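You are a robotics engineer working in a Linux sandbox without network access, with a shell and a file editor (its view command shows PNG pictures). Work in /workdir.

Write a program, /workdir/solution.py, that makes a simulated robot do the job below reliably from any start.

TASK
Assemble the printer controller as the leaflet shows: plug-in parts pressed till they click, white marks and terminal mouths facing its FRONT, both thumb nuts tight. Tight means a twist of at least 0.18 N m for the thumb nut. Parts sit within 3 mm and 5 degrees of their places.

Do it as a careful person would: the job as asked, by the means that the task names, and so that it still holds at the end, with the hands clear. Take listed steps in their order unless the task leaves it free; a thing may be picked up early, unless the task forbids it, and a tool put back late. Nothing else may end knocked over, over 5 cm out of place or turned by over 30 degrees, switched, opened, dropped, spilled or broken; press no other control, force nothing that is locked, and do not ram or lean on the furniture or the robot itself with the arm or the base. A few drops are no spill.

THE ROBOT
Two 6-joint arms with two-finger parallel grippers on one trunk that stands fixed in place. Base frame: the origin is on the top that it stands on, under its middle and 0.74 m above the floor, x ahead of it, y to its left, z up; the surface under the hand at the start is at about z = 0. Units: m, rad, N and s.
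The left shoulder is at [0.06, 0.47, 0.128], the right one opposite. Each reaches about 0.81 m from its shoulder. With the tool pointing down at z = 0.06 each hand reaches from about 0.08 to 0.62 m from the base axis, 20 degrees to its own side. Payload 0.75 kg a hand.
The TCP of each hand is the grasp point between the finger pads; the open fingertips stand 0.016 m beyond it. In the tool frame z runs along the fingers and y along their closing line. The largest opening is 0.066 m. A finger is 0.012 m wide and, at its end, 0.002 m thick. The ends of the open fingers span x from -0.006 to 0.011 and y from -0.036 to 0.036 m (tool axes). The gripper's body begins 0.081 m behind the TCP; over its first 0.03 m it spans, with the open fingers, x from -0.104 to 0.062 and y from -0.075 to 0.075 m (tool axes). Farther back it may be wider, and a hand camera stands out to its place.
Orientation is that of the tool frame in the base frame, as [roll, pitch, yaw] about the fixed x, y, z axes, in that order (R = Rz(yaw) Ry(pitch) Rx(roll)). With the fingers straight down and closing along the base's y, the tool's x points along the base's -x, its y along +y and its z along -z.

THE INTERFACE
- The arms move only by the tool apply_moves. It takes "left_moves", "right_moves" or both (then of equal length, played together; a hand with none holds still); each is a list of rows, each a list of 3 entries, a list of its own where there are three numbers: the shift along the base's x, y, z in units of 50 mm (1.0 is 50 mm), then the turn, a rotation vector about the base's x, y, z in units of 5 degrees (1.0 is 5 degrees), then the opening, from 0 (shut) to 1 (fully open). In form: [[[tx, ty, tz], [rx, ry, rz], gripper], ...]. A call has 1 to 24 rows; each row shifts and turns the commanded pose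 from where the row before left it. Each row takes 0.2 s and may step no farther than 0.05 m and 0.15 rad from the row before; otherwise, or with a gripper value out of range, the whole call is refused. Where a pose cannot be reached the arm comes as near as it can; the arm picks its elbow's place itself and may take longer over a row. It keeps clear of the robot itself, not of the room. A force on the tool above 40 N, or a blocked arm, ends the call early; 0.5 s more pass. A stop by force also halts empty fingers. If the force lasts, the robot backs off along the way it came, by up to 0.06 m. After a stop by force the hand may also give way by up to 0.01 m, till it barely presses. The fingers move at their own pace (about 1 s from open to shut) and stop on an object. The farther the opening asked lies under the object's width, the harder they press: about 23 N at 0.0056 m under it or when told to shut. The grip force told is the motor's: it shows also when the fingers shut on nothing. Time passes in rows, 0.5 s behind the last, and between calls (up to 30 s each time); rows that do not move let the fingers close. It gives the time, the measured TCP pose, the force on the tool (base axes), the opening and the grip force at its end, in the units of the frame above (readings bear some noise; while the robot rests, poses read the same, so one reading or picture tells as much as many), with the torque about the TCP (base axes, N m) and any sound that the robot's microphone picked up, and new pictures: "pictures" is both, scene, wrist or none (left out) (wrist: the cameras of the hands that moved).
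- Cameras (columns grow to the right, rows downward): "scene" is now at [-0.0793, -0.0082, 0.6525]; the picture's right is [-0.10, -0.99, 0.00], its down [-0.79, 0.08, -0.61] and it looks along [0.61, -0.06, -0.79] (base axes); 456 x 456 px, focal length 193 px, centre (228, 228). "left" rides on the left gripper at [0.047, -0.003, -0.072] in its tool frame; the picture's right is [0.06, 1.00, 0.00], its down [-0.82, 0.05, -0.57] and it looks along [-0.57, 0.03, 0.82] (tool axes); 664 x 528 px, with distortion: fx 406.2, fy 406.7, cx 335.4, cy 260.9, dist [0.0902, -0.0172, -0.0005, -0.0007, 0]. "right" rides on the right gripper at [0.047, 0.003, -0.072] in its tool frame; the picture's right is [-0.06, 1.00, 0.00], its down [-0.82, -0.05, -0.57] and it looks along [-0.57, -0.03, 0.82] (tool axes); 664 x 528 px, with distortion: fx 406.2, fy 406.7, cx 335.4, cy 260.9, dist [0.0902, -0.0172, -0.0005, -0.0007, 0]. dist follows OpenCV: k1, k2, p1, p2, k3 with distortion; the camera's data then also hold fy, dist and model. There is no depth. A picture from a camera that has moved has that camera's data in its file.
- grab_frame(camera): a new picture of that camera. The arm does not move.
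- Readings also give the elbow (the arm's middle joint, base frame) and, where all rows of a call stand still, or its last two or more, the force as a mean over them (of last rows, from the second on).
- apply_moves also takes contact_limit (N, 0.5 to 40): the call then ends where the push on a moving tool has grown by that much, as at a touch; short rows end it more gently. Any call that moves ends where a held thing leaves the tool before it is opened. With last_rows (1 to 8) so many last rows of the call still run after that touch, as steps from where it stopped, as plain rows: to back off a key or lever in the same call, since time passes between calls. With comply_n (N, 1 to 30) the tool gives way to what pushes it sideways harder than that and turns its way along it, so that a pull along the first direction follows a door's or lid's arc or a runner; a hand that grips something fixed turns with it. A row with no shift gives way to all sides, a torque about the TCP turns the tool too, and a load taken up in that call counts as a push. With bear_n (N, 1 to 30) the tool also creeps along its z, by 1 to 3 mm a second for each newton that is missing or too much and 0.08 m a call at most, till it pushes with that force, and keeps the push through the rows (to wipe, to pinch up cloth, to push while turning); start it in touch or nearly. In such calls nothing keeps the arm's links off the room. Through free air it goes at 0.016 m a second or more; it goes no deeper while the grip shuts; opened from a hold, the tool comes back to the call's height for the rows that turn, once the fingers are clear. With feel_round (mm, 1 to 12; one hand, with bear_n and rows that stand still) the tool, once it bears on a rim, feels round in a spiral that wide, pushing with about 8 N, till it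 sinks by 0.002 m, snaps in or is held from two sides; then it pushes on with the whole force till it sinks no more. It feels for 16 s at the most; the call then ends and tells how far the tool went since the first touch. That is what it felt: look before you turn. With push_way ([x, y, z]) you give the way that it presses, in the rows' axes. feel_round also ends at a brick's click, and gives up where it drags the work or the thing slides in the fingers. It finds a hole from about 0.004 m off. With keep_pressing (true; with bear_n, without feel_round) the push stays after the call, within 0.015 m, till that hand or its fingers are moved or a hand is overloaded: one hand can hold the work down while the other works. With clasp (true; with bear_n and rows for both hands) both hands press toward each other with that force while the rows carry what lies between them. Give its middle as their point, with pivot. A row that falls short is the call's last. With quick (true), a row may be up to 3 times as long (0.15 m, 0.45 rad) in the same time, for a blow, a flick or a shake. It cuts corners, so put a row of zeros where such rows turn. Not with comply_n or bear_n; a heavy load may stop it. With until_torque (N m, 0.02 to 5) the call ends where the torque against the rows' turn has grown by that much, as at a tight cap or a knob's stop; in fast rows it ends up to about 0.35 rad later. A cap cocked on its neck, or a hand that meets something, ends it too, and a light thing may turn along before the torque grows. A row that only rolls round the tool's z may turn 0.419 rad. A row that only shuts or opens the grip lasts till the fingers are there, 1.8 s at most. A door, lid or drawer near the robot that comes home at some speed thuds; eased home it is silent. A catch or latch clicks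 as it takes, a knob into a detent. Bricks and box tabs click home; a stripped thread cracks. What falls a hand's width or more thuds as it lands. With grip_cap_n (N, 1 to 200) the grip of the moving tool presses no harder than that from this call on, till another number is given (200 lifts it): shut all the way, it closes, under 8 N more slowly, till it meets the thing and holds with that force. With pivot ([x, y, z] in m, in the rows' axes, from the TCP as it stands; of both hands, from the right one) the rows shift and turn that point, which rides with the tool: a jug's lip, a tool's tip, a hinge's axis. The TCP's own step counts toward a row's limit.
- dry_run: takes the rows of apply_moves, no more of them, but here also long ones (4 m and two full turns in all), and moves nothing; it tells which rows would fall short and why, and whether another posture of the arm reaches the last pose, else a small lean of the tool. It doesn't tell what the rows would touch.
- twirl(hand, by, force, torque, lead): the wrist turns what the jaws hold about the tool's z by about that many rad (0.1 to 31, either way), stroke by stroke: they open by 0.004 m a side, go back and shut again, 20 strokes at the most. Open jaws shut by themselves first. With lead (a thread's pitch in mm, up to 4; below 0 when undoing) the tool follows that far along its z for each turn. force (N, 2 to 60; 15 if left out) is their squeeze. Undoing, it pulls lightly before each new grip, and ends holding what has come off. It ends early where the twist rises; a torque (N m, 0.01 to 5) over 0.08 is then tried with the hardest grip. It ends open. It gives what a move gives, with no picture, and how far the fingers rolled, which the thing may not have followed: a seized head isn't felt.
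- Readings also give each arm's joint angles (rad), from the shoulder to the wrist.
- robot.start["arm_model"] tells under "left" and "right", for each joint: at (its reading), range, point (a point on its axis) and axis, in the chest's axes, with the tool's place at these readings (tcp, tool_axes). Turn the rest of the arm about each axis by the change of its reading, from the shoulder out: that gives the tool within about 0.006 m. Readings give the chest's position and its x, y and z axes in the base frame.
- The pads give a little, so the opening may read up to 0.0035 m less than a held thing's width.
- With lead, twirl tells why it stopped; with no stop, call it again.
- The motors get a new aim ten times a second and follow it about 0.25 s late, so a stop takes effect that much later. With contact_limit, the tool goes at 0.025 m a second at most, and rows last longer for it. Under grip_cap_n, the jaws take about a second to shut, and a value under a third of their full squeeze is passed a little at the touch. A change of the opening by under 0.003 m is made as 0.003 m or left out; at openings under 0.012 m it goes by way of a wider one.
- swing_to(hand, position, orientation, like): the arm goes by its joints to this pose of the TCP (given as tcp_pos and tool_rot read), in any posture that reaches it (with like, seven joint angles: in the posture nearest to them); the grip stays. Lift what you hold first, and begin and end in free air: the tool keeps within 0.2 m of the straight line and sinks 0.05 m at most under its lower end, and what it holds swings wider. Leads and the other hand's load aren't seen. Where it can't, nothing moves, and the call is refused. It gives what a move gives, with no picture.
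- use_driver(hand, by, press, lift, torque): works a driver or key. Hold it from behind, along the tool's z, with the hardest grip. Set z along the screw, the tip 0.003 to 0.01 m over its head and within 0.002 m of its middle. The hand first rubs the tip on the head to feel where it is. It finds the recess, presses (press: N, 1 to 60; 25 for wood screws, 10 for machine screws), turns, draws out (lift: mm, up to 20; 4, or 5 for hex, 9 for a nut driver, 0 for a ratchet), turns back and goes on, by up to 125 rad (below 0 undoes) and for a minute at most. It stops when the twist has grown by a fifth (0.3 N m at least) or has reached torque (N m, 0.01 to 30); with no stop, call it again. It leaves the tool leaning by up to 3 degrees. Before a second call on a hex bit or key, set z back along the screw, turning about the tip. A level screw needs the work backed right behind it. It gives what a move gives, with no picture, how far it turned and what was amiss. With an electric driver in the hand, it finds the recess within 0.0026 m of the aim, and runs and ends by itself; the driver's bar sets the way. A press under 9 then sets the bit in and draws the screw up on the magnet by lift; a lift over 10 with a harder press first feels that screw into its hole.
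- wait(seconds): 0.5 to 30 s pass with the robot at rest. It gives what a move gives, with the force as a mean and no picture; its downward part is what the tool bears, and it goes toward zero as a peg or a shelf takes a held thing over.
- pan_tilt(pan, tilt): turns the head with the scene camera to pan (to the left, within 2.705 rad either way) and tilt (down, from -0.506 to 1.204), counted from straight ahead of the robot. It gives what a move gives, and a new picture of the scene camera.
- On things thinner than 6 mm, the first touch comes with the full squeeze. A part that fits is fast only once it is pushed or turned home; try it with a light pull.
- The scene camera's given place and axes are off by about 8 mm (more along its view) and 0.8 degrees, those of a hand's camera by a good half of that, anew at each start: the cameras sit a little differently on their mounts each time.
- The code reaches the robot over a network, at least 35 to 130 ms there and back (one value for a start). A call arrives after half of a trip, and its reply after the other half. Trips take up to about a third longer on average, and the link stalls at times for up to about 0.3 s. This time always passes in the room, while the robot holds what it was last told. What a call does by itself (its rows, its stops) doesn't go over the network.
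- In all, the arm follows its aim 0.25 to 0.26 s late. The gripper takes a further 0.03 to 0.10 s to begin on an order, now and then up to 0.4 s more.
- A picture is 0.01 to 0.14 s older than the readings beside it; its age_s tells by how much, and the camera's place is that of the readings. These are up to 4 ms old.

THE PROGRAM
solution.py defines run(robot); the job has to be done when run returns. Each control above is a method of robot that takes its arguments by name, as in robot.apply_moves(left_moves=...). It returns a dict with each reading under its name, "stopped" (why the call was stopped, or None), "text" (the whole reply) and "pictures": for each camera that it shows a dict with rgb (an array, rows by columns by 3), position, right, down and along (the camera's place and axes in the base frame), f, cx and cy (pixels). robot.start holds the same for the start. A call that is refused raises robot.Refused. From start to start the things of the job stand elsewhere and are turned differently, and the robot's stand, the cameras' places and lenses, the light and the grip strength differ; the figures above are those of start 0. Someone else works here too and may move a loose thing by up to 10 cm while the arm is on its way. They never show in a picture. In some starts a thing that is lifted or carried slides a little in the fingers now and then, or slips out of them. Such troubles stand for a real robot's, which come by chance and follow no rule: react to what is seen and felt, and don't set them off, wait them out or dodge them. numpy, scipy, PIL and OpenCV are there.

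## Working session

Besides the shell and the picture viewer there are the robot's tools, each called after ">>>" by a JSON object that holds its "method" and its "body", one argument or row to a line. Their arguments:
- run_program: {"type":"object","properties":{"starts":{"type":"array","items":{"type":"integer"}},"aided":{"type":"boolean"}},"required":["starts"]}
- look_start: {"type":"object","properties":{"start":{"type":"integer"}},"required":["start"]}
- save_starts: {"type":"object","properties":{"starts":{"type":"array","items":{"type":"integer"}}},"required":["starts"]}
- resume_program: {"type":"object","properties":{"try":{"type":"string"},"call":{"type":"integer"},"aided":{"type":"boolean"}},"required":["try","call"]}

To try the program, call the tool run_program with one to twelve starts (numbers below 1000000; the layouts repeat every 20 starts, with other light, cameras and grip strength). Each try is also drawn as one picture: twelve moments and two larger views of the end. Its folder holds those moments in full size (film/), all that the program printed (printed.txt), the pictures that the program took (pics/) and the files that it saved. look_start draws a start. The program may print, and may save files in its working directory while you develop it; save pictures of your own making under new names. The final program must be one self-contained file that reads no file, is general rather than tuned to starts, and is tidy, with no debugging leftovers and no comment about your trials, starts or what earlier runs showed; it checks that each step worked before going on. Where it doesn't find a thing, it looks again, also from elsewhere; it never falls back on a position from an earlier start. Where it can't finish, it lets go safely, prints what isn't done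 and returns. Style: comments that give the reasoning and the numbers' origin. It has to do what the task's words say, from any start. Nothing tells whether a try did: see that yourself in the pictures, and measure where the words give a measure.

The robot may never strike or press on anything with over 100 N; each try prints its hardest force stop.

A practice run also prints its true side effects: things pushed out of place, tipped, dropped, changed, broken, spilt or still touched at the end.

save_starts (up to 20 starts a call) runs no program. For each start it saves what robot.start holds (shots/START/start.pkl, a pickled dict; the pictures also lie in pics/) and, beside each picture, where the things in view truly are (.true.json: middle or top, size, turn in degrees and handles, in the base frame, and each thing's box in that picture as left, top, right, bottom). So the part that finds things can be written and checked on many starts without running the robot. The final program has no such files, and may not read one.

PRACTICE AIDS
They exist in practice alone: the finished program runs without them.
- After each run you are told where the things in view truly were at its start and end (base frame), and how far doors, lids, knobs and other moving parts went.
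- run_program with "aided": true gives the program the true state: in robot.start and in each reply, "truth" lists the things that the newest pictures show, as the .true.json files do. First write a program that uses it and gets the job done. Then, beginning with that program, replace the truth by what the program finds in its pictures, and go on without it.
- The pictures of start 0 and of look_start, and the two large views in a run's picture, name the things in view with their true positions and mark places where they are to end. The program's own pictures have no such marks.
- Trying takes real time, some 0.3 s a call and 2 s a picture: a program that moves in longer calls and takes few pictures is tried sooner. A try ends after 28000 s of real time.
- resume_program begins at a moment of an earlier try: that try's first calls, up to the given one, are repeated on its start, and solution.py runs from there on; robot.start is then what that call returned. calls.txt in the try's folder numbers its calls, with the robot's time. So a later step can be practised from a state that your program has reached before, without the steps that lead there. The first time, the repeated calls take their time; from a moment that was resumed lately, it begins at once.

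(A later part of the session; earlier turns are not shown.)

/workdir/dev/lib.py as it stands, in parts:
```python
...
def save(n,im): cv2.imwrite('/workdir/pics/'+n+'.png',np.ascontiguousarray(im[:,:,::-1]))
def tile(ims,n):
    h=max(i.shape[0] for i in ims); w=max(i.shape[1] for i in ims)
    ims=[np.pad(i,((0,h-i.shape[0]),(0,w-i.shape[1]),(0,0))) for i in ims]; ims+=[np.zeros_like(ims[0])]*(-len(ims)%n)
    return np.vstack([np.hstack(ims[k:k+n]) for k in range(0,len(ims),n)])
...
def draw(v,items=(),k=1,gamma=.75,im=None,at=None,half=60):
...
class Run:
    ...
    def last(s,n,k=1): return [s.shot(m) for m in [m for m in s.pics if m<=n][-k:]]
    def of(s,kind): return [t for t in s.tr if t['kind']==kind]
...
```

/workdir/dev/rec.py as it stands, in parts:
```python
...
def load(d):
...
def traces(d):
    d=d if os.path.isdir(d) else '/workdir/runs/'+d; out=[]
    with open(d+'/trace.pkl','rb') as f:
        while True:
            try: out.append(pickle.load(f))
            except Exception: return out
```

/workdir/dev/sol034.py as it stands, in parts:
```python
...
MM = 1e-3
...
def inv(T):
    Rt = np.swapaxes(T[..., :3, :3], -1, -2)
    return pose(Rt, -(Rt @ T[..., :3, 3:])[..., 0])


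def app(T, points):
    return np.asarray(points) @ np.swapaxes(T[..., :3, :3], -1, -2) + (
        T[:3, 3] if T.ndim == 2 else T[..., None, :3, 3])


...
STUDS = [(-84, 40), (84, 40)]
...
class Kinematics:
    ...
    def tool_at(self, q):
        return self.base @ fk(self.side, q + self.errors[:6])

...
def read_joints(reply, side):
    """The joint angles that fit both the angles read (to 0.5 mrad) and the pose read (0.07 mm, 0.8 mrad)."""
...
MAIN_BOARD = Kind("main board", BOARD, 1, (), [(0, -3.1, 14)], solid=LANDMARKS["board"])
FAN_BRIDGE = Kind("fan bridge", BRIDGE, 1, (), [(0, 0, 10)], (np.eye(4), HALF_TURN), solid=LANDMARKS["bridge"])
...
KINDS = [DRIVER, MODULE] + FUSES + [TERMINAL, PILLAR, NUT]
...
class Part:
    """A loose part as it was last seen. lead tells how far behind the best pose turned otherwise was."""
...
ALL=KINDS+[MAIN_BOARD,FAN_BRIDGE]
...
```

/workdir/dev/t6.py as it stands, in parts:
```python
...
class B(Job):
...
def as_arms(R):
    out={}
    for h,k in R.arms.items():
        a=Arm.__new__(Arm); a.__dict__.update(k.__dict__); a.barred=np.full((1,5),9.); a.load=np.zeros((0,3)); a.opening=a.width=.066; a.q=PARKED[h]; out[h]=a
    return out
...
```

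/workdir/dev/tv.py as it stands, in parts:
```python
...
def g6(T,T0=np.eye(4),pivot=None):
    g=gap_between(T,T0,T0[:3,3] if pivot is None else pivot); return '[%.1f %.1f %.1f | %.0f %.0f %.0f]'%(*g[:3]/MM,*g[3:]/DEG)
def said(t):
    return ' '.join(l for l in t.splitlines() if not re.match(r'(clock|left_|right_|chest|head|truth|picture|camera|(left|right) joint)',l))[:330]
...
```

View /workdir/pics/v10.png

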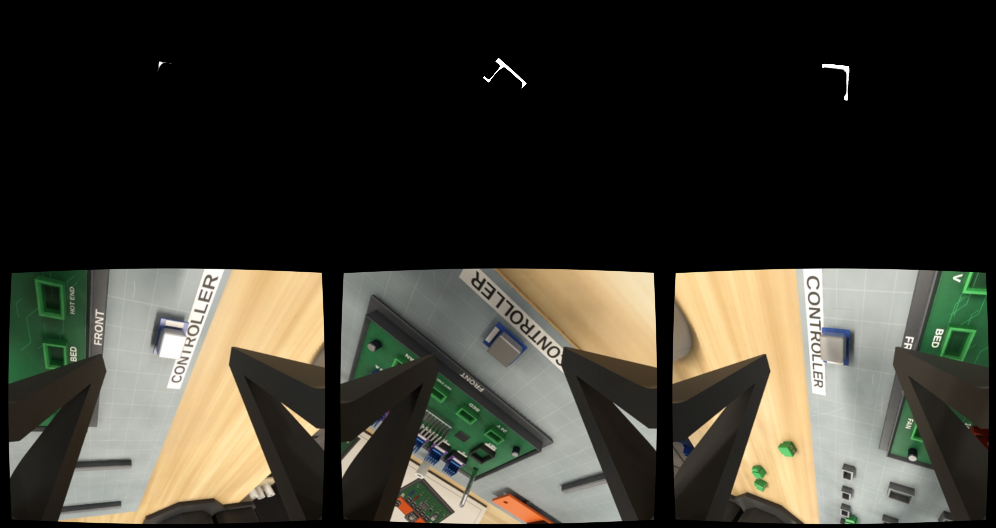

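```bash
cd /workdir/dev; python tv.py 034_start51 729 1100 | cut -c1-240
```

```text
729 ckpt 7 1496.9
729 seat 7 blue fuse
735 stock 3 blue 280,-200,12 t90 w0.92 a0.68 l0.4
735 move blue fuse right final cost 6.6 tilt 90 lean 45/45 w 18.5 gap 3.5 tip [ 2  0 12] y [0 1 0] z [-0.7  0.  -0.7]
740 before [-0.1 -0.6 0.2 | -0 -0 0] a 0.77 n 151 
745 gripped 17.8 of 18.5 [ 0.2 -0.  -0.5]
748 held [0.0 0.1 0.1 | 0 0 0] a 0.91 n 70 w 17.8 near 0.78
752 held [1.1 -0.0 -1.5 | -0 -0 -0] a 0.88 n 77 w 17.8 near 0.59
759 held [-0.0 0.0 0.0 | 0 0 -0] a 0.62 n 80 w 17.8 near 0.59
764 blocked ('owed', array([-0.  , -0.  , -0.01])) ('gap', array([-0.  , -0.  , -0.  , -0.01, -0.  ,  0.  ]))
765 hover [0.0 0.5 11.0 | -0 0 -0] 
767 borne [-0.9 0.5 10.9 | -0 0 -0] 
768 borne [-9.7 -3.7 3.5 | -1 0 1] the right tool went since the first touch: [-0.0038, 0.0089, -0.0072] stopped in row 5 (right hand): it sank a
771 held [0.3 0.0 0.2 | -0 0 0] a 0.58 n 81 w 17.8 near 0.62
776 held [0.2 0.0 0.2 | 0 0 -0] a 0.51 n 84 w 17.8 near 0.60
782 blocked ('owed', array([ 0.  , -0.  , -0.01])) ('gap', array([ 0., -0., -0., -0.,  0., -0.]))
783 hover [-1.5 -0.1 10.1 | 0 0 0] 
785 borne [-3.4 -2.1 3.5 | 0 1 1] 
793 result [-0.4 0.2 2.4 | 14 -16 3] a 0.53 col 9
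793 move blue fuse right final cost 0.2 tilt 22 lean 18/7 w 5.4 gap 3.5 tip [ 0 -2  9] y [1 0 0] z [ 0.   0.1 -1. ]
796 before [0.0 -0.1 0.1 | 0 -0 -0] a 0.52 n 109 
801 gripped 0.0 of 5.4 [0.8 0.  0.6]
804 trouble the fingers missed the blue fuse
808 balked [ 0.66 -0.44  0.68  0.36  2.14  0.57] [ 1.17  0.49  1.05 -0.13  1.54  0.84] right hand out of reach, approached as far as the arm can: row 6 (row 6: joint 5 at its end (1 is at the shoulder); short by 0.021 m and 0.035 rad)
812 level ('tilt', np.float64(0.274)) ('agreed', np.float64(0.7249))
820 result [0.5 -0.4 2.4 | 8 17 -2] a 0.49 col -65
820 trouble the blue fuse is not in its seat
824 level ('tilt', np.float64(0.1689)) ('agreed', np.float64(0.7361))
843 stock 6 blue 341,-66,28 t90 w0.64 a0.72 l1.0; netw 405,-159,11 t0 w0.56 a0.68 l0.8; pill 459,-147,9 t0 w1.28 a0.88 l0.3
849 stock 3 
855 stock 3 
910 stock 25 term 111,-268,6 t90 w1.12 a0.91 l0.5; term 116,-166,7 t90 w1.01 a0.86 l0.4; term 222,-333,16 t90 w1.33 a0.81 l0.5; term 225,-244,16 t90 w1.09 a0.74 l0.5; blue 341,-65,28 t90 w0.26 a0.63 l0.3; thum 434,-374,13 t90 w0.48 a0.66 l1
916 stock 3 
935 stock 7 blue 342,-65,28 t90 w0.69 a0.72 l1.0
942 stock 3 blue 341,-65,28 t90 w0.45 a0.57 l0.6
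942 move blue fuse left final cost 7.9 tilt 90 lean 38/52 w 18.5 gap 3.5 tip [-1  0 14] y [0 1 0] z [ 0.8  0.  -0.6]
948 before [-0.1 0.7 0.0 | -0 -0 0] a 0.70 n 161 
965 gripped 19.2 of 18.5 [-1.   0.   0.1]
968 held [-0.4 0.2 -0.3 | -0 -0 0] a 0.60 n 130 w 19.2 near 0.57
969 balked [-0.95  0.51  1.49 -0.74  0.61 -1.15] [-0.92  0.5   1.54 -1.11  0.54  1.47] stopped in row 12 (left hand): the held thing left the tool; the commanded pose is now the measured one
969 trouble the left arm was stopped: stopped in row 12 (left hand): the held thing left the tool; 
969 trouble no clear way for the left arm
969 trouble no clear way for the left arm
969 trouble no clear way for the left arm
969 trouble no clear way for the left arm
969 trouble no clear way for the left arm
969 trouble no clear way for the left arm
975 level ('tilt', np.float64(0.2428)) ('agreed', np.float64(0.7677))
996 stock 6 blue 340,-47,29 t92 w0.26 a0.62 l0.6; netw 405,-159,11 t0 w0.43 a0.67 l0.7
1003 stock 3 
1060 stock 25 term 116,-166,7 t90 w1.08 a0.83 l0.4; term 225,-244,16 t90 w1.15 a0.79 l0.3; term 110,-268,7 t90 w1.05 a0.84 l0.4; term 221,-333,16 t90 w1.12 a0.80 l0.4; blue 340,-47,28 t90 w0.25 a0.59 l0.2; netw 405,-159,10 t0 w0.46 a0.72 l0
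1066 stock 3 
1073 stock 3 
1091 stock 8 blue 340,-47,28 t94 w0.24 a0.63 l0.5
1098 stock 3 blue 340,-47,29 t94 w0.31 a0.61 l0.4
1098 move blue fuse right via cost 10.2 tilt 94 lean 4/8 w 18.5 gap 3.5 tip [ 1  0 10] y [0 1 0] z [-1.   0.   0.1]
```

```bash
cd /workdir/dev; cat > v11.py <<'E'
"v11.py run calls...: plain pictures"
from lib import *
R=Run(sys.argv[1]); save('v11',tile([cv2.resize(draw(R.last(int(n))[0]),None,fx=.7,fy=.7,interpolation=cv2.INTER_AREA) for n in sys.argv[2:]],3))
E
python v11.py 034_start51 752 759 789 796 942 968; python - <<'E'
from lib import *
from tv import said
for t in traces('034_start51'):
    if t['kind']=='send' and (759<=t['n']<=768 or 965<=t['n']<=970): print(t['n'],t['side'],t['q'].round(3),((t['aim']-t['q'])*1000).round(),said(t['reply'])[:100])
L=load('034_start51')
for n in list(range(759,769))+list(range(965,972)): print(n,L[n]['right_wrist_force'] if n<900 else (L[n]['left_wrist_force'],L[n]['left_grip_width'],L[n]['left_tcp_pos']))
E
```

```text
759 right [0.69 0.31 1.99 1.2  0.64 1.3 ] [ 2.  6.  2. -2.  1.  1.] 
760 right [0.69 0.31 1.99 1.2  0.64 1.3 ] [ 3. 12.  2. -2. -1. -2.] 
761 right [0.69 0.31 1.99 1.2  0.64 1.3 ] [ 4. 11.  2. -1. -4. -3.] 
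762 right [0.69 0.31 1.99 1.2  0.64 1.29] [ 3. 11.  2. -6. -3.  4.] 
763 right [0.69 0.31 1.98 1.2  0.64 1.3 ] [ 2. 12.  3.  0. -2. -6.] 
764 right [0.69 0.31 1.98 1.2  0.64 1.29] [ 2. 11.  4. -4. -2.  1.] 
765 right [0.69 0.32 1.98 1.19 0.65 1.3 ] [ 1. -0.  2.  9. -5. -9.] 
766 right [0.69 0.32 1.99 1.23 0.64 1.27] [  4.  23.   9.   0. -14.  -6.] 
767 right [0.69 0.32 1.98 1.2  0.65 1.3 ] [  1.  10.   8.  25.  -2. -34.] 
768 right [0.71 0.35 1.96 1.2  0.65 1.29] [-17.  -5.  33.  30. -17. -30.] the right tool went since the first touch: [-0.0038, 0.0089, -0.0072] stopped in row 5 (right hand):
965 left [-0.95  0.58  1.51 -0.7   0.54 -2.03] [-2. -5.  4.  3.  1. -6.] 
966 left [-0.95  0.56  1.49 -0.66  0.58 -2.09] [ -2. -25.  -4.   1.   3.   2.] 
967 left [-0.95  0.53  1.47 -0.62  0.63 -2.14] [ -1. -17.  -8.   3.   1.  -8.] 
968 left [-0.95  0.53  1.47 -0.61  0.63 -2.14] [ -1. -10.  -3.  -1.  -1.  -0.] 
969 left [-0.95  0.51  1.49 -0.74  0.61 -1.15] [  34.  -24.   56. -372.  -75. 2622.] stopped in row 12 (left hand): the held thing left the tool; the commanded pose is now the measured 
970 left [-1.02  0.21  0.57 -0.64  0.68 -1.66] [-127.  132.  698.  660.  640.  481.] 
759 [1.8, 2.0, 5.1]
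760 [-3.3, -2.7, 7.1]
761 [-3.1, -3.0, 9.6]
762 [-3.9, -4.7, 12.4]
763 [-3.1, -5.0, 12.1]
764 [-1.5, -3.9, 14.4]
765 [0.6, 0.9, 0.2]
766 [-3.6, -4.1, 15.6]
767 [-0.3, -0.1, 5.7]
768 [1.6, 1.5, 0.3]
965 ([-0.6, -1.8, 0.4], 0.0192, [0.3479, -0.0432, 0.0453])
966 ([5.7, -7.5, -6.7], 0.0193, [0.3472, -0.0429, 0.0574])
967 ([2.6, -5.5, -10.0], 0.0192, [0.3455, -0.0424, 0.0766])
968 ([1.5, -3.9, -8.6], 0.0192, [0.3455, -0.0425, 0.077])
969 ([-1.4, 1.1, 1.1], 0.0, [0.3387, -0.0507, 0.0915])
970 ([0.0, 0.2, -5.4], 0.066, [0.2646, -0.0042, 0.6632])
971 ([-0.6, 1.2, -5.4], 0.066, [0.2162, 0.0723, 0.6047])
```

View /workdir/pics/v11.png

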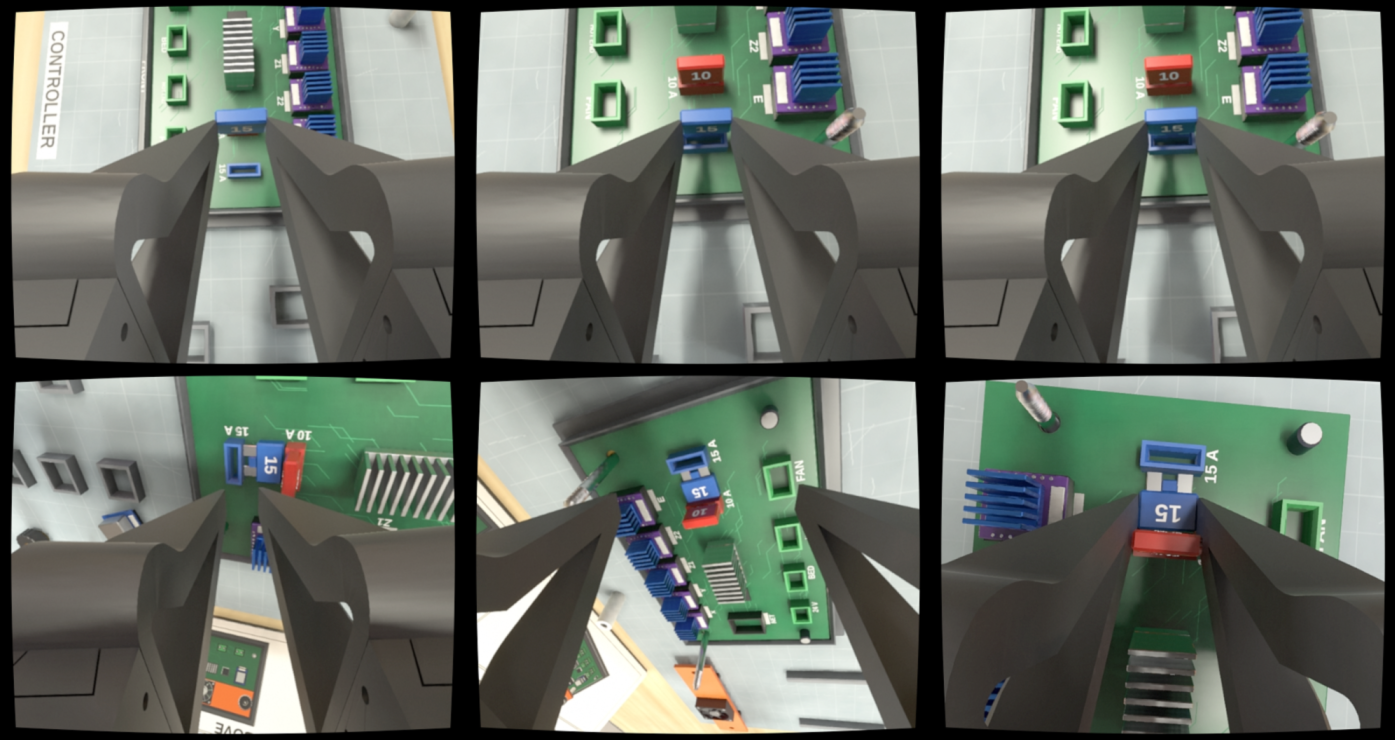

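```bash
cd /workdir/dev; cat ../src/g_room.py; cat t6.py | head -30; cat > v12.py <<'E'
from t6 import *
run='034_start51'; R=Run(run); ALL=KINDS+[MAIN_BOARD,FAN_BRIDGE]; n=764
ck=[t for t in R.of('ckpt') if t['n']<=n][-1]
b=B(as_arms(R),dict(ck['places']),[Part(ALL[p[0]],*p[1:4]) for p in ck['parts']],R.leaflet); b.mounted=[(ALL[k],T) for k,T in ck['mounted']]
a=b.arms['right']; q=read_joints(R.L[n],'right'); T=a.tool_at(q); print(T.round(3)); C=ck['places']['chassis']
for p in b.parts: print(p.kind.name,(p.middle/MM).round(),'tool frame',(app(inv(T),p.middle)/MM).round())
for s in STUDS: print('stud',(app(inv(T)@C,np.array([*s,65])*MM)/MM).round())
print(R.L[n]['right_elbow'])
for t in R.L[0]['truth']: print(t['name'],t['centre'],t['size'])
E
python v12.py
```

```text
# -------------------------------------------------------------- obstacles

def skin(pieces, step):
    """Points (m) about step mm apart along the pieces' edges and over their faces."""
    points = []
    for lo, hi, _, _ in pieces:
        for share in np.linspace(0, 1, int(norm(hi - lo).max() / step) + 2):
            ring = lo + share * (hi - lo)
            rings = [ring]
            if share in (0, 1):
                middle = ring.mean(0)
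                rings = [middle + s * (ring - middle)
                         for s in np.linspace(1, 0, int(np.ptp(ring, axis=0)[:2].min() / 2 / step) + 1, endpoint=False)]
            for ring in rings:
                for a, b in zip(ring, np.roll(ring, -1, 0)):
                    points.append(np.linspace(a, b, int(norm(b - a) / step) + 1, endpoint=False))
    return np.vstack(points) * MM


FINGER_SKIN = np.vstack([
    skin([loft(finger_section(0, 0), finger_section(16, 0), DARK)], 3),
    skin([loft(finger_section(-30, 0), finger_section(-3, 0), DARK)], 6),
    skin([loft(outline(-30, 28, 5, 30, -62), outline(-19, 27, 4, 28, -33), DARK)], 9)])
# The slide, the camera, the block opposite it and the wrist.
PALM_SKIN = skin([block(-3.5, 0, 63, 150, -95, -62, DARK), block(45, 0, 34, 30, -92, -68, DARK),
                  block(-76, 0, 82, 52, -135, -88, DARK), rod(0, 0, 84, -235, -95, DARK, sides=8)], 18)


def hand_skin(width):
    finger = FINGER_SKIN + [0, width / 2, 0]
    return np.vstack([finger, finger * [1, -1, 1], PALM_SKIN])


# The head's pole, the arms' feet and first links with the room that the robot insists on round them, and their mounts.
ROBOT = [rod(0, 0, 140, 0, 700, DARK)] + [piece for y in (-470, 470) for piece in (
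    rod(60, y, 203, 0, 190, DARK), block(-70, y, 200, 140, 0, 100, DARK))]


class Room:
    """A map of how high things stand, in cells of 1 mm, to keep the hands clear of them."""
    CORNER, SHAPE = np.array([-.2, -.7]), (1050, 1400)
    MARGINS = (1, 2, 4, 8, 16, 32)      # mm

    def __init__(self, things, base=None):
        self.heights = np.zeros(self.SHAPE, np.float32) if base is None else base.heights.copy()
        self.grown = {}
        for pieces, T in things:
            for lo, hi, _, _ in pieces:
                lo, hi = app(T, lo * MM), app(T, hi * MM)
                # A long slanting piece is drawn in slices, lest all of it count as high as its top.
                slices = np.linspace(0, 1, int(norm((hi - lo).mean(0)[:2]) / .004) + 2)
                for a, b in zip(slices, slices[1:]):
                    self.draw(np.vstack([lo + a * (hi - lo), lo + b * (hi - lo)]))

    def draw(self, corners):
        cells = (corners[:, :2] - self.CORNER) / MM
        first = np.maximum(cells.min(0).astype(int), 0)
        last = np.maximum(cells.max(0).astype(int) + 2, 0)
        patch = self.heights[first[0]:last[0], first[1]:last[1]]
        if patch.size:
            mask = np.zeros(patch.shape, np.uint8)
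            cv2.fillConvexPoly(mask, cv2.convexHull(np.int32(np.round(cells - first)[:, ::-1])), 1)
            np.maximum(patch, mask * np.float32(corners[:, 2].max()), out=patch)

    def height(self, points, margin=0):
        """The highest top within margin mm of each point."""
        if margin not in self.grown:
            shape = cv2.MORPH_ELLIPSE if margin < 10 else cv2.MORPH_RECT
            self.grown[margin] = cv2.dilate(self.heights, cv2.getStructuringElement(shape, (2 * margin + 1,) * 2))
        cells = np.clip((points[..., :2] - self.CORNER) / MM + .5, 0, np.array(self.SHAPE) - 1).astype(int)
        return self.grown[margin][cells[..., 0], cells[..., 1]]

    def clear(self, points, margin, above=None):
        """Whether all points of each set keep margin mm beside things and above mm over them."""
        return (points[..., 2] - self.height(points, margin)).min(-1) >= (margin if above is None else above) * MM

    def in_sight(self, eyes, points):
        """Whether nothing stands between each eye and each point, the last 15 mm left out."""
        steps = np.array([.015, .022, .03, .04, .05, .065, .08, .1])[:, None]
        lines = (points[:, None] + unit(some[:, None] - points)[:, :, None] * steps
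                 for some in np.array_split(eyes, len(eyes) * len(points) // 20000 + 1))
        return np.vstack([(line[..., 2] > self.height(line)).all(-1) for line in lines])
from lib import *
class B(Job):
    def __init__(s,arms,places,parts,leaflet):
        s.arms,s.places,s.parts,s.leaflet,s.mounted,s.absent,s.hints=arms,places,parts,leaflet,[],None,[]; s.left,s.right=arms["left"],arms["right"]; s.left.snaps=s.right.snaps=0
def as_arms(R):
    out={}
    for h,k in R.arms.items():
        a=Arm.__new__(Arm); a.__dict__.update(k.__dict__); a.barred=np.full((1,5),9.); a.load=np.zeros((0,3)); a.opening=a.width=.066; a.q=PARKED[h]; out[h]=a
    return out
def chain_of(b,part,seat,show=True):
    out=[]; arms=list(b.arms.values())
    for _ in range(6):
        m=plan_move(arms,b.room([part]),part,b.place_of(seat),b.spots(),0)
        if m is None: out.append('NONE'); break
        out.append('%.1f%s w%.0f %d>%d%s'%(m.cost,m.arm.side[0],m.width/MM,angle((m.start@m.grasp)[:3,2],-Z)/DEG,angle((m.end@m.grasp)[:3,2],-Z)/DEG,'!' if m.final else ' t%d'%(angle(m.end[:3,2],Z)/DEG)))
        if m.final: break
        T=m.end; rest=min((r for r,_ in part.kind.rests),key=lambda r:angle(T[2,:3],(r@part.kind.turns)[:,2,:3]).min()); k=angle(T[2,:3],(rest@part.kind.turns)[:,2,:3]).argmin()
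        R=turn_onto(T[:3,:3]@(rest@part.kind.turns[k])[2,:3],Z)@T[:3,:3]; mid=app(T,part.kind.middle); part=Part(part.kind,pose(p=[*mid[:2],b.room([part]).height(mid)])@part.kind.on_floor(R))
    return ' | '.join(out)
def bench(run,upto):
    R=Run(run); b=B(as_arms(R),{k:R.places[k] for k in('kit','chassis')},[],R.leaflet); b.mounted=[(MAIN_BOARD,BOARD_ON_CHASSIS)]
    for s in SEATS[1:upto]: b.mounted.append((s.kind,inv(b.places['chassis'])@b.place_of(s)))
    return R,b
if __name__=='__main__':
  for k in map(int,sys.argv[1:]):
    R,b=bench('025_start10',k); seat=SEATS[k]; kind=seat.kind
    for rest,tip in kind.rests:
        for yaw in (0,120):
            t=time.time(); print(kind.name,rest[:3,2].round(1),yaw,chain_of(b,Part(kind,flat(.2,-.33,0,yaw*DEG)@rest),seat),'%.0fs'%(time.time()-t),flush=True)
[[-0.01  1.   -0.01  0.34]
 [ 0.7   0.01  0.71 -0.09]
 [ 0.71 -0.   -0.7   0.06]
 [ 0.    0.    0.    1.  ]]
terminal block [ 212. -338.   16.] tool frame [-205. -133. -152.]
terminal block [ 122. -174.    8.] tool frame [ -96. -221.  -29.]
terminal block [ 119. -261.    7.] tool frame [-158. -226.  -90.]
terminal block [ 216. -251.   16.] tool frame [-144. -128.  -90.]
blue fuse [ 289. -204.   12.] tool frame [-115.  -55.  -54.]
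network module [ 405. -160.   19.] tool frame [-79.  61. -28.]
thumb nut [ 441. -261.   17.] tool frame [-151.   96.  -99.]
pillar [460.  48.  26.] tool frame [ 72. 118. 115.]
pillar [ 458. -148.   26.] tool frame [-65. 115. -25.]
thumb nut [ 435. -382.   13.] tool frame [-239.   90. -182.]
stud [136.  41. 112.]
stud [18. 42. -8.]
[0.175, -0.3751, 0.3952]
controller chassis [0.345, 0.0, 0.042] [0.216, 0.148, 0.066]
main board [0.278, 0.25, 0.031] [0.192, 0.124, 0.024]
bridge pillar [0.459, -0.152, 0.026] [0.014, 0.014, 0.034]
bridge pillar [0.463, 0.044, 0.026] [0.014, 0.014, 0.034]
fan bridge [0.425, 0.25, 0.027] [0.192, 0.044, 0.016]
motor driver [0.416, -0.208, 0.02] [0.021, 0.025, 0.021]
motor driver [0.462, -0.09, 0.02] [0.021, 0.025, 0.021]
motor driver [0.37, -0.247, 0.022] [0.021, 0.025, 0.021]
motor driver [0.461, -0.397, 0.011] [0.021, 0.025, 0.021]
motor driver [0.514, -0.274, 0.011] [0.021, 0.025, 0.021]
network module [0.405, -0.163, 0.018] [0.022, 0.029, 0.018]
flat fuse [0.486, -0.242, 0.012] [0.006, 0.019, 0.019]
terminal block [0.123, -0.175, 0.007] [0.018, 0.013, 0.022]
terminal block [0.216, -0.253, 0.016] [0.018, 0.013, 0.022]
terminal block [0.211, -0.34, 0.016] [0.018, 0.013, 0.022]
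terminal block [0.118, -0.262, 0.007] [0.018, 0.013, 0.022]
```

```bash
cd /workdir/dev; python - <<'E'
from lib import *
L=load('034_start51')
for n in list(range(753,769))+list(range(777,786)): print(n,L[n]['right_wrist_force'],L[n]['right_ft_torque'],L[n]['right_tcp_pos'])
E
ls ../runs/034_start51/film; grep -n "^76[0-9]\|^78[0-9]" ../runs/034_start51/calls.txt | head -5 | cut -c1-150
```

```text
753 [1.6, -0.2, 6.3] [0.08, 0.2, 0.29] [0.3481, -0.087, 0.0568]
754 [4.1, 4.6, 2.4] [-0.06, -0.16, 0.0] [0.3481, -0.087, 0.0568]
755 [5.7, 6.2, 1.4] [-0.01, -0.1, -0.01] [0.3481, -0.0872, 0.0567]
756 [2.9, 4.2, 0.6] [0.04, -0.26, -0.29] [0.347, -0.0886, 0.0567]
757 [4.5, 4.5, 4.4] [0.03, 0.01, 0.13] [0.3469, -0.0888, 0.0566]
758 [1.8, 3.1, 5.0] [-0.05, -0.29, -0.14] [0.3469, -0.0889, 0.0567]
759 [1.8, 2.0, 5.1] [-0.01, -0.3, -0.15] [0.3469, -0.0889, 0.0567]
760 [-3.3, -2.7, 7.1] [0.17, -0.29, -0.29] [0.3469, -0.0889, 0.0567]
761 [-3.1, -3.0, 9.6] [0.06, -0.22, -0.28] [0.3469, -0.089, 0.0566]
762 [-3.9, -4.7, 12.4] [-0.02, -0.28, -0.11] [0.3469, -0.0887, 0.0566]
763 [-3.1, -5.0, 12.1] [0.27, -0.05, -0.08] [0.3469, -0.0886, 0.0566]
764 [-1.5, -3.9, 14.4] [0.17, 0.02, 0.18] [0.3469, -0.0883, 0.0566]
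765 [0.6, 0.9, 0.2] [-0.05, -0.04, -0.04] [0.3465, -0.0886, 0.0566]
766 [-3.6, -4.1, 15.6] [0.18, -0.08, 0.05] [0.3467, -0.087, 0.0565]
767 [-0.3, -0.1, 5.7] [0.23, -0.1, -0.25] [0.3465, -0.0878, 0.0566]
768 [1.6, 1.5, 0.3] [-0.13, -0.18, -0.07] [0.3429, -0.079, 0.0492]
777 [-2.6, -2.9, 4.8] [0.13, 0.02, -0.11] [0.3464, -0.0872, 0.0556]
778 [-4.1, -4.0, 5.6] [0.05, 0.09, -0.05] [0.3464, -0.0872, 0.0556]
779 [-1.9, -3.3, 7.0] [0.0, -0.02, 0.07] [0.3464, -0.0871, 0.0557]
780 [-0.7, -1.3, 8.3] [0.01, 0.01, 0.04] [0.3464, -0.0866, 0.0558]
781 [-0.6, 0.2, 6.9] [0.21, 0.11, -0.05] [0.3464, -0.0866, 0.0557]
782 [0.8, 0.7, 10.2] [0.06, 0.03, 0.1] [0.3464, -0.0866, 0.0557]
783 [1.7, 1.6, -0.7] [0.12, 0.04, -0.08] [0.3464, -0.0866, 0.0557]
784 [1.3, 1.3, 5.1] [0.03, 0.14, 0.25] [0.344, -0.0859, 0.0493]
785 [-0.8, -1.4, 8.9] [0.07, 0.17, 0.24] [0.3445, -0.0849, 0.0491]
00_0s.png
01_48s.png
02_127s.png
03_213s.png
04_366s.png
05_581s.png
06_895s.png
07_1105s.png
08_1364s.png
09_1680s.png
10_2187s.png
11_2609s.png
760:760 1561.8 s apply_moves
761:761 1562.8 s apply_moves
762:762 1563.8 s apply_moves
763:763 1564.8 s apply_moves
764:764 1565.8 s apply_moves
```

```bash
cd /workdir/dev; cat > v13.py <<'E'
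from lib import *
from tv import g6
for d in sorted(glob.glob('/workdir/runs/034*')+glob.glob('/workdir/runs/030*')):
    tr=traces(d); mv=None; out=[]
    for i,t in enumerate(tr):
        if t['kind']=='move': mv=t
        if t['kind']=='blocked':
            nx=[u for u in tr[i+1:i+6] if u['kind'] in('state','gripped','held')][:1]
            w=nx and (nx[0].get('what') or nx[0]['kind'])
            out.append('%d %s %s %s'%(t['n'],mv['name'][:5],w,g6(nx[0]['T']) if w=='hover' else (t['gap'][:3]/MM).round().astype(int)))
    print(d[14:],'; '.join(out))
E
python v13.py; cat v2.py | head -20; python v2.py 7 034 2>&1 | cut -c1-200 | head -40
```

```text
030_start20 1256 termi hover [0.4 0.9 4.8 | -0 -0 0]; 1534 pilla held [0 2 4]; 1725 thumb hover [1.1 1.1 16.5 | 1 -0 1]; 1736 thumb regripped [  1   2 -12]; 1770 thumb regripped [ -9 -12   7]
030_start23 217 motor held [0 1 3]; 611 netwo held [0 0 2]; 1326 thumb regripped [5 3 8]; 1359 thumb regripped [2 1 4]
030_start24 662 termi held [1 0 2]; 673 termi hover [0.4 -0.5 6.9 | -0 -1 1]; 1093 fan b held [2 0 2]
030_start27 329 motor held [1 0 2]; 336 motor held [ 2 -1  1]; 966 termi held [0 1 5]; 972 termi hover [-0.1 -0.7 3.3 | 0 0 -0]; 1144 termi held [1 1 1]; 1151 termi hover [0.8 -1.7 5.4 | 0 -1 0]; 1249 termi held [2 1 4]; 1255 termi hover [1.6 -2.0 5.9 | -0 -0 0]; 1643 thumb regripped [-1 -2 -5]; 1655 thumb regripped [-4 -6 -6]
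030_start29 1110 pilla gripped [1 1 3]; 1177 fan b over [-1  0 -5]; 1415 thumb [] [0 2 3]; 1420 thumb regripped [0 3 5]; 1441 thumb [] [-1  0 -5]; 1445 thumb regripped [-2 -3 -9]; 1451 thumb [] [ -5  -3 -13]; 1454 thumb regripped [ -6  -7 -19]
030_start31 142 main  over [  3   5 -27]
030_start32 143 main  over [  2   0 -23]; 187 motor hover [-0.2 -0.0 4.3 | 0 -0 0]; 228 motor held [0 1 2]; 312 motor held [0 1 1]; 1323 thumb regripped [-11 -15   2]; 1356 thumb regripped [  3 -13   1]; 1394 thumb regripped [ -4   4 -11]; 1448 thumb regripped [-12 -15   4]; 1479 thumb regripped [-20 -20   2]; 1513 thumb [] [ 0 -3  5]; 1516 thumb regripped [32 15 13]; 1545 thumb [] [-4  6 -8]; 1550 thumb regripped [ 1  1 -4]; 1577 thumb regripped [-24 -23  10]; 1663 thumb [] [-1 -2 -4]; 1667 thumb regripped [-3 -2 -7]
030_start34 1285 fan b held [ 1 -1  4]; 1292 fan b hover [0.1 -0.5 15.6 | -0 0 -0]; 1396 thumb regripped [ 3  4 -5]; 1412 thumb [] [1 2 1]; 1415 thumb regripped [16 17 -5]; 1444 thumb regripped [ 8  5 -9]
030_start35 1046 pilla [] [0 0 5]; 1126 pilla over [ 0 -1 -7]
030_start39 923 termi held [0 1 3]; 932 termi hover [1.7 -0.3 3.5 | -0 -1 -0]; 1088 termi held [0 1 2]; 1362 fan b over [-1  1 -6]; 1416 thumb [] [ 1 -1  4]; 1463 thumb regripped [-11 -15   7]; 1496 thumb [] [-3  3 -2]; 1499 thumb regripped [16 25 -7]; 1534 thumb regripped [6 5 6]; 1566 thumb [] [-8  6 -8]; 1569 thumb regripped [-14  12 -13]; 1667 thumb regripped [-16 -18   6]
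034_start33 344 motor held [-1  1  2]; 434 red f held [0 2 3]; 557 blue  gripped [-2  2 -3]; 760 termi held [0 1 1]; 838 termi held [-1  1  0]; 1237 termi held [ 1 -1  3]; 1480 fan b over [ 0  0 -6]; 1543 thumb regripped [-1  1  7]; 1760 thumb regripped [ 0 -1  3]
034_start36 193 motor held [1 1 2]; 249 motor held [1 1 2]; 262 motor [] [-2  2  0]; 642 blue  [] [-13  14   1]; 1385 thumb regripped [1 1 3]; 1488 thumb [] [ 0  4 -4]; 1695 thumb [] [ 0 -1 -6]
034_start38 307 motor [] [-2  4  0]; 562 red f hover [3.9 10.5 9.4 | 0 -0 -0]; 635 red f held [-1 -1 -2]; 640 red f hover [-2.8 1.5 11.5 | 0 0 1]; 662 red f hover [-0.9 1.1 11.4 | 0 -0 0]; 679 red f held [0 1 4]; 688 red f hover [0.5 -0.4 6.5 | -1 0 0]; 697 red f [] [-3  2 -3]; 898 blue  [] [-7  3 -4]; 989 blue  [] [ 0 -1 -3]; 993 blue  [] [-1 -3 -8]; 1047 blue  [] [ 3 -2 -2]; 1518 pilla over [-1 -1 -4]; 1621 fan b over [ -3   0 -10]
034_start40 225 motor hover [3.5 2.7 10.4 | 1 -1 -0]; 237 motor [] [-2 -2  1]; 376 motor held [1 0 2]; 489 motor held [0 0 4]; 497 motor hover [-0.4 -0.4 5.2 | -0 0 0]; 700 red f held [ 2 -1  3]; 717 red f [] [ 2 -4  3]; 909 netwo held [1 0 2]; 917 netwo held [0 0 3]; 1437 pilla [] [-2  0 -4]; 1607 thumb held [-1  0  3]; 1611 thumb hover [-0.7 -1.6 4.7 | -0 -0 -0]; 1771 thumb held [1 0 4]; 1787 thumb regripped [0 2 5]
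034_start43 186 motor held [1 0 3]; 745 termi held [0 1 1]; 1088 pilla held [1 0 2]; 1290 thumb regripped [0 0 6]; 1331 thumb regripped [ 1 -1  6]; 1377 thumb [] [ 1 -1  6]; 1380 thumb regripped [20 14  9]; 1387 thumb [] [ 5  3 -1]; 1408 thumb [] [1 0 3]; 1418 thumb [] [1 1 5]; 1422 thumb regripped [5 3 7]; 1455 thumb regripped [5 5 7]; 1561 thumb [] [-2  0 -3]
034_start47 608 motor hover [0.7 0.1 6.1 | -0 -0 0]; 802 red f [] [-1 -1 -7]; 854 blue  [] [5 7 6]
034_start51 152 main  over [ 1  0 -8]; 263 motor held [-1  0  1]; 270 motor held [0 0 3]; 280 motor hover [1.6 -0.4 6.2 | 1 2 0]; 440 motor [] [ 2 -1  4]; 490 motor held [ 1 -1  2]; 698 red f [] [-1 -1 -2]; 764 blue  hover [0.0 0.5 11.0 | -0 0 -0]; 782 blue  hover [-1.5 -0.1 10.1 | 0 0 0]
034_start52 705 main  held [1 0 3]; 710 main  held [2 0 4]
034_start54 283 motor [] [-4  3  0]; 337 motor [] [-1 -1 -9]; 575 blue  hover [0.4 -0.1 6.0 | -0 -0 -0]; 693 netwo [] [ 0 -3  1]; 1104 pilla over [-1 -1 -1]; 1439 thumb regripped [2 1 5]; 1454 thumb [] [-1  1  3]; 1458 thumb regripped [-4  4  6]; 1472 thumb [] [-4  4  6]; 1476 thumb regripped [-3  2  6]
034_start59 183 motor held [-1 -2 -6]; 192 motor hover [1.2 -0.8 4.5 | -1 -1 0]; 230 motor held [0 0 4]; 444 motor held [0 0 3]; 653 blue  [] [-7  9 -1]; 767 netwo [] [-3 -9  1]; 1189 pilla [] [-1  2 -2]; 1217 pilla over [-3 -2 -9]; 1269 pilla hover [-0.7 -0.2 46.8 | -0 -0 0]; 1414 thumb [] [1 0 5]; 1552 thumb held [0 2 2]; 1561 thumb hover [0.9 -0.5 10.7 | 0 -0 0]; 1570 thumb [] [-2  3  7]; 1574 thumb regripped [4 1 7]; 1593 thumb [] [-1 -2 -4]; 1621 thumb [] [1 1 4]; 1725 thumb [] [-1 -1 -3]
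from tv import *
for run in sys.argv[2:]:
  for d in sorted(glob.glob('/workdir/runs/'+run+'*')):
    tr=traces(d); k=None; out=[]
    for t in tr:
        if t['kind']=='seat': k=t['k']
        if k!=int(sys.argv[1]): continue
        if t['kind']=='move': out.append('M%s%d'%(t['side'][0],angle((t['end']@t['grasp'])[:3,2],-Z)/DEG))
        if t['kind']=='chassis' and (not out or out[-1][0]!='c'): out.append('c%d'%t['count'])
        if t['kind']=='state' and t['what'] in('borne','lowered'): out.append(t['what'][0]+'(%.1f %.1f %.1f)'%tuple(t['T'][:3,3]/MM))
        if t['kind']=='trouble': out.append('T')
    if out: print(d[14:],' '.join(out)[:230])
034_start33 Mr0 Ml52 c2506 l(-0.5 -1.2 5.5) b(-0.5 -1.3 5.3) b(0.5 1.0 2.3) c4302 Ml0 c4236 Ml0 c5569
034_start36 Mr37 c1660 l(-0.6 1.1 5.7) b(-0.8 1.1 5.6) b(-0.6 0.7 2.6) c3299 Mr0 c3225
034_start38 Mr45 c2162 l(-2.4 0.5 6.8) b(-2.4 0.5 6.7) b(-3.8 0.2 5.2) c1174 T Mr6 Mr37 c2000 l(-0.8 2.3 6.2) b(-0.9 2.3 6.2) b(-3.5 1.9 4.0) c3157 T Mr29 c2478 l(-1.0 0.2 6.2) b(-0.9 0.2 6.1) b(-0.7 
034_start40 Mr6 Mr52 c2460 l(-0.8 0.5 6.5) b(-1.0 0.5 6.4) b(-1.4 -1.1 4.3) c4948 Mr7 c4982
034_start43 Mr6 Mr37 c2058 l(0.1 0.3 5.6) b(-0.2 0.3 4.9) b(-2.5 0.8 2.4) c3388 Mr0 c3975
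034_start47 Mr52 c2332 l(-1.0 0.3 5.7) b(-1.0 0.4 5.4) b(-1.2 -1.4 2.9) c4121 Mr0 c3142
034_start51 Mr45 c1889 l(-1.8 0.7 11.0) b(-0.9 0.5 10.9) b(-9.7 -3.7 3.5) c1848 l(-2.3 -2.6 3.7) b(-3.4 -2.1 3.5) c3843 Mr7 T c4173 T Ml52 T T T T T T T Mr7 Mr52 c2378 l(-0.5 0.2 5.4) b(-0.5 0.3 5.3) 
034_start54 Mr37 c1925 l(-2.0 -0.1 4.1) b(-2.0 -0.1 4.0) c3236 Mr0 c3619
034_start59 Mr52 c2307 l(-1.2 1.2 5.5) b(-1.3 1.5 5.1) b(-1.2 1.1 1.9) c3554 Mr0 c3755 Mr0 c4192
```

```bash
cd /workdir/dev; python tv.py 034_start38 530 1100 | cut -c1-170 | grep -v "level\|ckpt" | head -120
```

```text
533 before [0.3 0.1 0.4 | -0 -1 0] a 0.88 n 159 
542 gripped 4.3 of 5.4 [ 0.2  0.  -0. ]
545 held [-0.2 -0.1 -0.2 | -0 -0 -0] a 0.77 n 26 w 4.3 near 0.65
548 held [-0.3 -0.0 -0.2 | 0 -0 -0] a 0.62 n 26 w 4.3 near 0.37
551 held [-1.0 -0.0 -1.7 | 0 0 -0] a 0.76 n 21 w 4.3 near 0.47
559 held [-0.0 0.0 -0.0 | -0 -0 0] a 0.71 n 21 w 4.3 near 0.49
562 blocked ('owed', array([-0.01,  0.  , -0.  ])) ('gap', array([-0.  ,  0.  , -0.  ,  0.  ,  0.01,  0.  ]))
563 hover [3.9 10.5 9.4 | 0 -0 -0] 
565 borne [4.6 12.4 9.4 | 1 -0 -1] 
566 borne [8.9 10.8 2.0 | 1 0 -0] the right tool went since the first touch: [-0.0017, -0.0047, -0.0074] stopped in row 5 (right hand): it sank 
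569 held [0.3 -0.0 0.2 | -0 -0 0] a 0.50 n 24 w 4.3 near 0.40
573 held [0.0 0.0 0.0 | -0 -0 0] a 0.76 n 21 w 4.3 near 0.48
574 hover [-0.1 -0.1 9.2 | -0 -0 0] 
576 borne [-0.1 -0.1 8.6 | 0 0 0] 
577 borne [1.6 -3.3 5.5 | 2 0 -0] the right tool went since the first touch: [-0.0038, -0.0014, -0.0032]
580 held [1.4 0.2 1.6 | 0 6 0] a 0.55 n 22 w 4.6 near 0.47
580 chassis [-0.0 0.4 0.7 | 0 -0 -1] a 0.20 n 2264 
580 trouble the chassis is not where it was
595 held [-0.1 -0.1 -0.1 | -0 -0 -0] a 0.83 n 24 w 4.3 near 0.46
613 stock 3 red  304,-327,19 t90 w0.59 a0.79 l0.4
613 move red fuse right final cost 4.0 tilt 90 lean 53/37 w 5.4 gap 3.5 tip [ 0 -1 12] y [-1  0  0] z [-0.  -0.6 -0.8]
617 before [0.6 0.4 0.6 | 0 -0 1] a 0.83 n 110 
622 gripped 4.3 of 5.4 [-0.9  0.  -2. ]
625 held [-0.3 -0.1 -0.1 | -0 0 -0] a 0.62 n 21 w 4.3 near 0.51
628 held [2.2 -0.1 -2.1 | -0 0 -0] a 0.64 n 25 w 4.3 near 0.39
635 blocked ('owed', array([-0.01, -0.  , -0.01])) ('gap', array([-0.  , -0.  , -0.  , -0.  ,  0.01, -0.01]))
637 held [-0.0 0.0 0.0 | 0 -0 -0] a 0.65 n 26 w 4.3 near 0.52
640 blocked ('owed', array([-0.  , -0.  , -0.01])) ('gap', array([-0.  , -0.  , -0.  , -0.  ,  0.  , -0.01]))
641 hover [-2.8 1.5 11.5 | 0 0 1] 
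643 borne [-3.4 2.1 11.8 | 1 1 1] 
644 borne [-7.0 1.2 4.2 | 0 0 0] the right tool went since the first touch: [-0.0003, 0.0037, -0.0075] stopped in row 5 (right hand): it sank a
647 held [0.0 -0.0 0.1 | 0 0 -0] a 0.69 n 26 w 4.3 near 0.38
657 held [-0.0 0.0 0.1 | 0 0 0] a 0.69 n 26 w 4.3 near 0.47
662 blocked ('owed', array([-0.  , -0.  , -0.01])) ('gap', array([-0.  , -0.  , -0.  ,  0.  ,  0.01, -0.  ]))
663 hover [-0.9 1.1 11.4 | 0 -0 0] 
665 borne [-2.2 2.1 11.3 | 1 -0 1] 
666 borne [-2.6 0.0 9.2 | -0 -0 -2] the right tool went since the first touch: [-0.0014, 0.0007, -0.0018]
669 held [-0.0 -0.0 0.1 | -0 0 -0] a 0.67 n 24 w 4.3 near 0.36
675 held [-1.6 0.1 3.9 | 0 0 0] a 0.62 n 26 w 4.3 near 0.52
679 blocked ('owed', array([0.  , 0.  , 0.01])) ('gap', array([ 0.  ,  0.  ,  0.  , -0.  , -0.01, -0.  ]))
681 held [-0.0 0.0 -0.0 | 0 0 0] a 0.64 n 25 w 4.3 near 0.53
688 blocked ('owed', array([-0.  ,  0.  ,  0.01])) ('gap', array([-0.  ,  0.  ,  0.  , -0.  , -0.01, -0.  ]))
689 hover [0.5 -0.4 6.5 | -1 0 0] 
691 borne [-0.3 0.7 5.5 | -0 0 -0] 
692 borne [-1.6 0.9 3.8 | 0 -0 1] the right tool went since the first touch: [0.0002, 0.0012, -0.0017]
697 blocked ('owed', array([-0.01,  0.01, -0.  ])) ('gap', array([-0.  ,  0.  , -0.  ,  0.  , -0.02,  0.02]))
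703 result [0.1 0.3 3.6 | 3 16 -4] a 0.67 col 33
703 move red fuse right final cost 0.2 tilt 16 lean 16/0 w 5.4 gap 3.5 tip [ 0 -2  9] y [-1  0  0] z [ 0.  0. -1.]
706 before [0.1 0.2 0.2 | -0 -0 -0] a 0.71 n 156 
711 gripped 4.3 of 5.4 [ 0.8 -0.  -0.9]
713 righted [-1.0 0.7 5.4 | 0 -0 -4] 
714 pressed [-2.4 0.9 4.9 | 1 1 -4] 
723 chassis [0.8 1.3 -0.2 | 0 -0 0] a 0.38 n 3899 
723 chassis [-0.1 -0.0 -0.3 | -0 -0 0] a 0.43 n 2914 
723 result [-0.5 -0.1 2.9 | 1 -0 -1] a 0.64 col 57
723 move red fuse right final cost 0.1 tilt 1 lean 6/7 w 5.4 gap 3.5 tip [ 0 -2  9] y [-1  0  0] z [ 0.   0.1 -1. ]
728 before [-0.0 0.4 0.1 | 0 -0 -0] a 0.56 n 165 
733 gripped 4.3 of 5.4 [-0.2  0.   0.1]
734 righted [-0.9 -0.1 2.6 | 0 -0 179] 
735 pressed [-1.4 -0.4 -1.2 | 1 -0 179] heard: snap
744 result [-0.7 -0.3 0.3 | -4 3 -2] a 0.65 col 21
745 seat 7 blue fuse
753 stock 3 blue 466,-310,13 t91 w1.03 a0.72 l0.5
753 move blue fuse right final cost 6.3 tilt 91 lean 46/45 w 18.5 gap 3.5 tip [ 1  0 14] y [0 1 0] z [-0.7  0.  -0.7]
756 before [0.1 0.3 0.5 | -0 0 -0] a 0.52 n 98 
767 gripped 17.7 of 18.5 [2.2 0.  0.5]
770 held [-0.1 0.0 -0.0 | 0 0 -0] a 0.27 n 63 w 17.7 near 0.54
774 held [5.0 -0.0 1.9 | -0 18 0] a 0.87 n 47 w 17.7 near 0.46
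781 held [-0.0 0.0 0.0 | 0 -0 -0] a 0.91 n 47 w 17.7 near 0.48
781 chassis [-0.5 0.1 0.3 | -0 -0 0] a 0.45 n 642 
791 hover [-0.8 0.3 8.0 | 0 -0 -0] 
793 borne [-2.4 0.5 6.7 | -0 1 -0] 
794 borne [-3.8 0.2 5.2 | -0 0 -0] the right tool went since the first touch: [-0.0002, 0.0017, -0.0016]
797 held [-0.5 0.1 1.8 | 0 0 -0] a 0.56 n 50 w 17.7 near 0.54
797 chassis [2.2 0.4 0.0 | -0 0 -0] a 0.26 n 1174 
797 trouble the chassis is not where it was
811 held [-0.1 -0.0 -0.1 | -0 0 0] a 0.86 n 49 w 17.7 near 0.47
825 stock 3 blue 206,38,12 t90 w0.87 a0.66 l0.5
825 move blue fuse right via cost 8.5 tilt 90 lean 8/6 w 18.5 gap 3.5 tip [-1  0 13] y [0 1 0] z [-1.   0.   0.1]
829 before [0.5 -0.0 0.1 | -0 0 -0] a 0.48 n 185 
834 gripped 17.7 of 18.5 [ 0.2 -0.  -0.3]
837 held [0.0 0.1 -0.1 | -0 -0 0] a 0.66 n 101 w 17.7 near 0.64
839 held [-0.3 -0.0 -0.2 | 0 -0 0] a 0.66 n 93 w 17.7 near 0.67
855 stock 3 blue 310,-330,13 t87 w0.99 a0.76 l1.0
855 move blue fuse right final cost 5.3 tilt 87 lean 49/38 w 18.5 gap 3.5 tip [ 1  0 14] y [0 1 0] z [-0.6  0.  -0.8]
860 before [0.5 -0.1 -0.3 | 0 -1 0] a 0.80 n 125 
870 gripped 17.7 of 18.5 [1.9 0.  0.2]
873 held [-0.3 0.0 -0.3 | 0 -0 -0] a 0.73 n 63 w 17.7 near 0.64
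877 held [0.1 0.0 0.2 | 0 0 -0] a 0.52 n 44 w 17.7 near 0.57
881 held [0.1 0.0 0.2 | 0 0 -0] a 0.64 n 44 w 17.7 near 0.58
891 hover [0.2 0.4 7.3 | -0 -0 -0] 
893 borne [-0.9 2.3 6.2 | 0 0 -0] 
894 borne [-3.5 1.9 4.0 | -0 0 1] the right tool went since the first touch: [0.0002, 0.0022, -0.0021]
898 blocked ('owed', array([-0.01,  0.  , -0.  ])) ('gap', array([-0.01,  0.  , -0.  ,  0.02, -0.01,  0.02]))
905 result [-0.6 -0.5 2.1 | 8 -1 -0] a 0.37 col -46
905 trouble the blue fuse is not in its seat
926 stock 5 blue 332,-72,34 t43 w0.33 a0.67 l0.6; netw 309,-170,13 t2 w0.41 a0.84 l1.0
933 stock 3 blue 332,-72,34 t42 w0.33 a0.65 l0.6
933 move blue fuse right final cost 2.7 tilt 42 lean 20/30 w 5.4 gap 3.5 tip [ 0  4 11] y [1 0 0] z [ 0.   0.5 -0.9]
937 before [0.4 0.1 -0.3 | -0 0 -0] a 0.50 n 109 
941 gripped 4.3 of 5.4 [ 0.5 -0.  -1. ]
944 held [-0.2 -0.0 -0.1 | -0 0 0] a 0.78 n 9 w 4.3 near 0.42
946 held [0.9 0.0 -2.6 | -0 0 -0] a 0.62 n 8 w 4.3 near 0.39
950 held [0.0 -0.0 0.0 | -0 -0 0] a 0.50 n 8 w 4.3 near 0.37
960 hover [-0.4 -0.3 7.6 | 0 0 0] 
962 borne [-0.9 0.2 6.1 | -0 0 -0] 
963 borne [-0.7 0.4 5.1 | 1 -0 -1] the right tool went since the first touch: [-0.0001, 0.0003, -0.0014]
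966 held [0.0 -0.0 0.0 | -0 -0 0] a 0.62 n 8 w 4.3 near 0.32
966 chassis [-2.3 -1.7 2.5 | -0 0 1] a 0.27 n 2213 
966 trouble the chassis is not where it was
981 held [0.2 -0.0 -3.9 | 0 -0 -0] a 0.00 n 8 w 4.3 near 0.37
989 blocked ('owed', array([-0.  , -0.  , -0.01])) ('gap', array([-0.  , -0.  , -0.  , -0.01,  0.01, -0.  ]))
993 blocked ('owed', array([-0.  , -0.  , -0.01])) ('gap', array([-0.  , -0.  , -0.01, -0.01,  0.01,  0.  ]))
1005 stock 3 blue 219,33,12 t90 w0.96 a0.67 l1.0
1005 move blue fuse right final cost 7.1 tilt 90 lean 37/53 w 18.5 gap 3.5 tip [-1  0 14] y [0 1 0] z [ 0.8  0.  -0.6]
1010 before [0.5 0.1 0.0 | 0 -0 -0] a 0.58 n 183 
1014 gripped 17.7 of 18.5 [-1.  0. -0.]
1017 held [0.2 -0.0 0.1 | -0 0 0] a 0.70 n 125 w 17.7 near 0.74
1021 held [-1.4 0.1 2.7 | -0 0 0] a 0.64 n 131 w 17.7 near 0.62
1029 held [-0.0 0.0 0.4 | -0 -0 0] a 0.66 n 128 w 17.7 near 0.63
```

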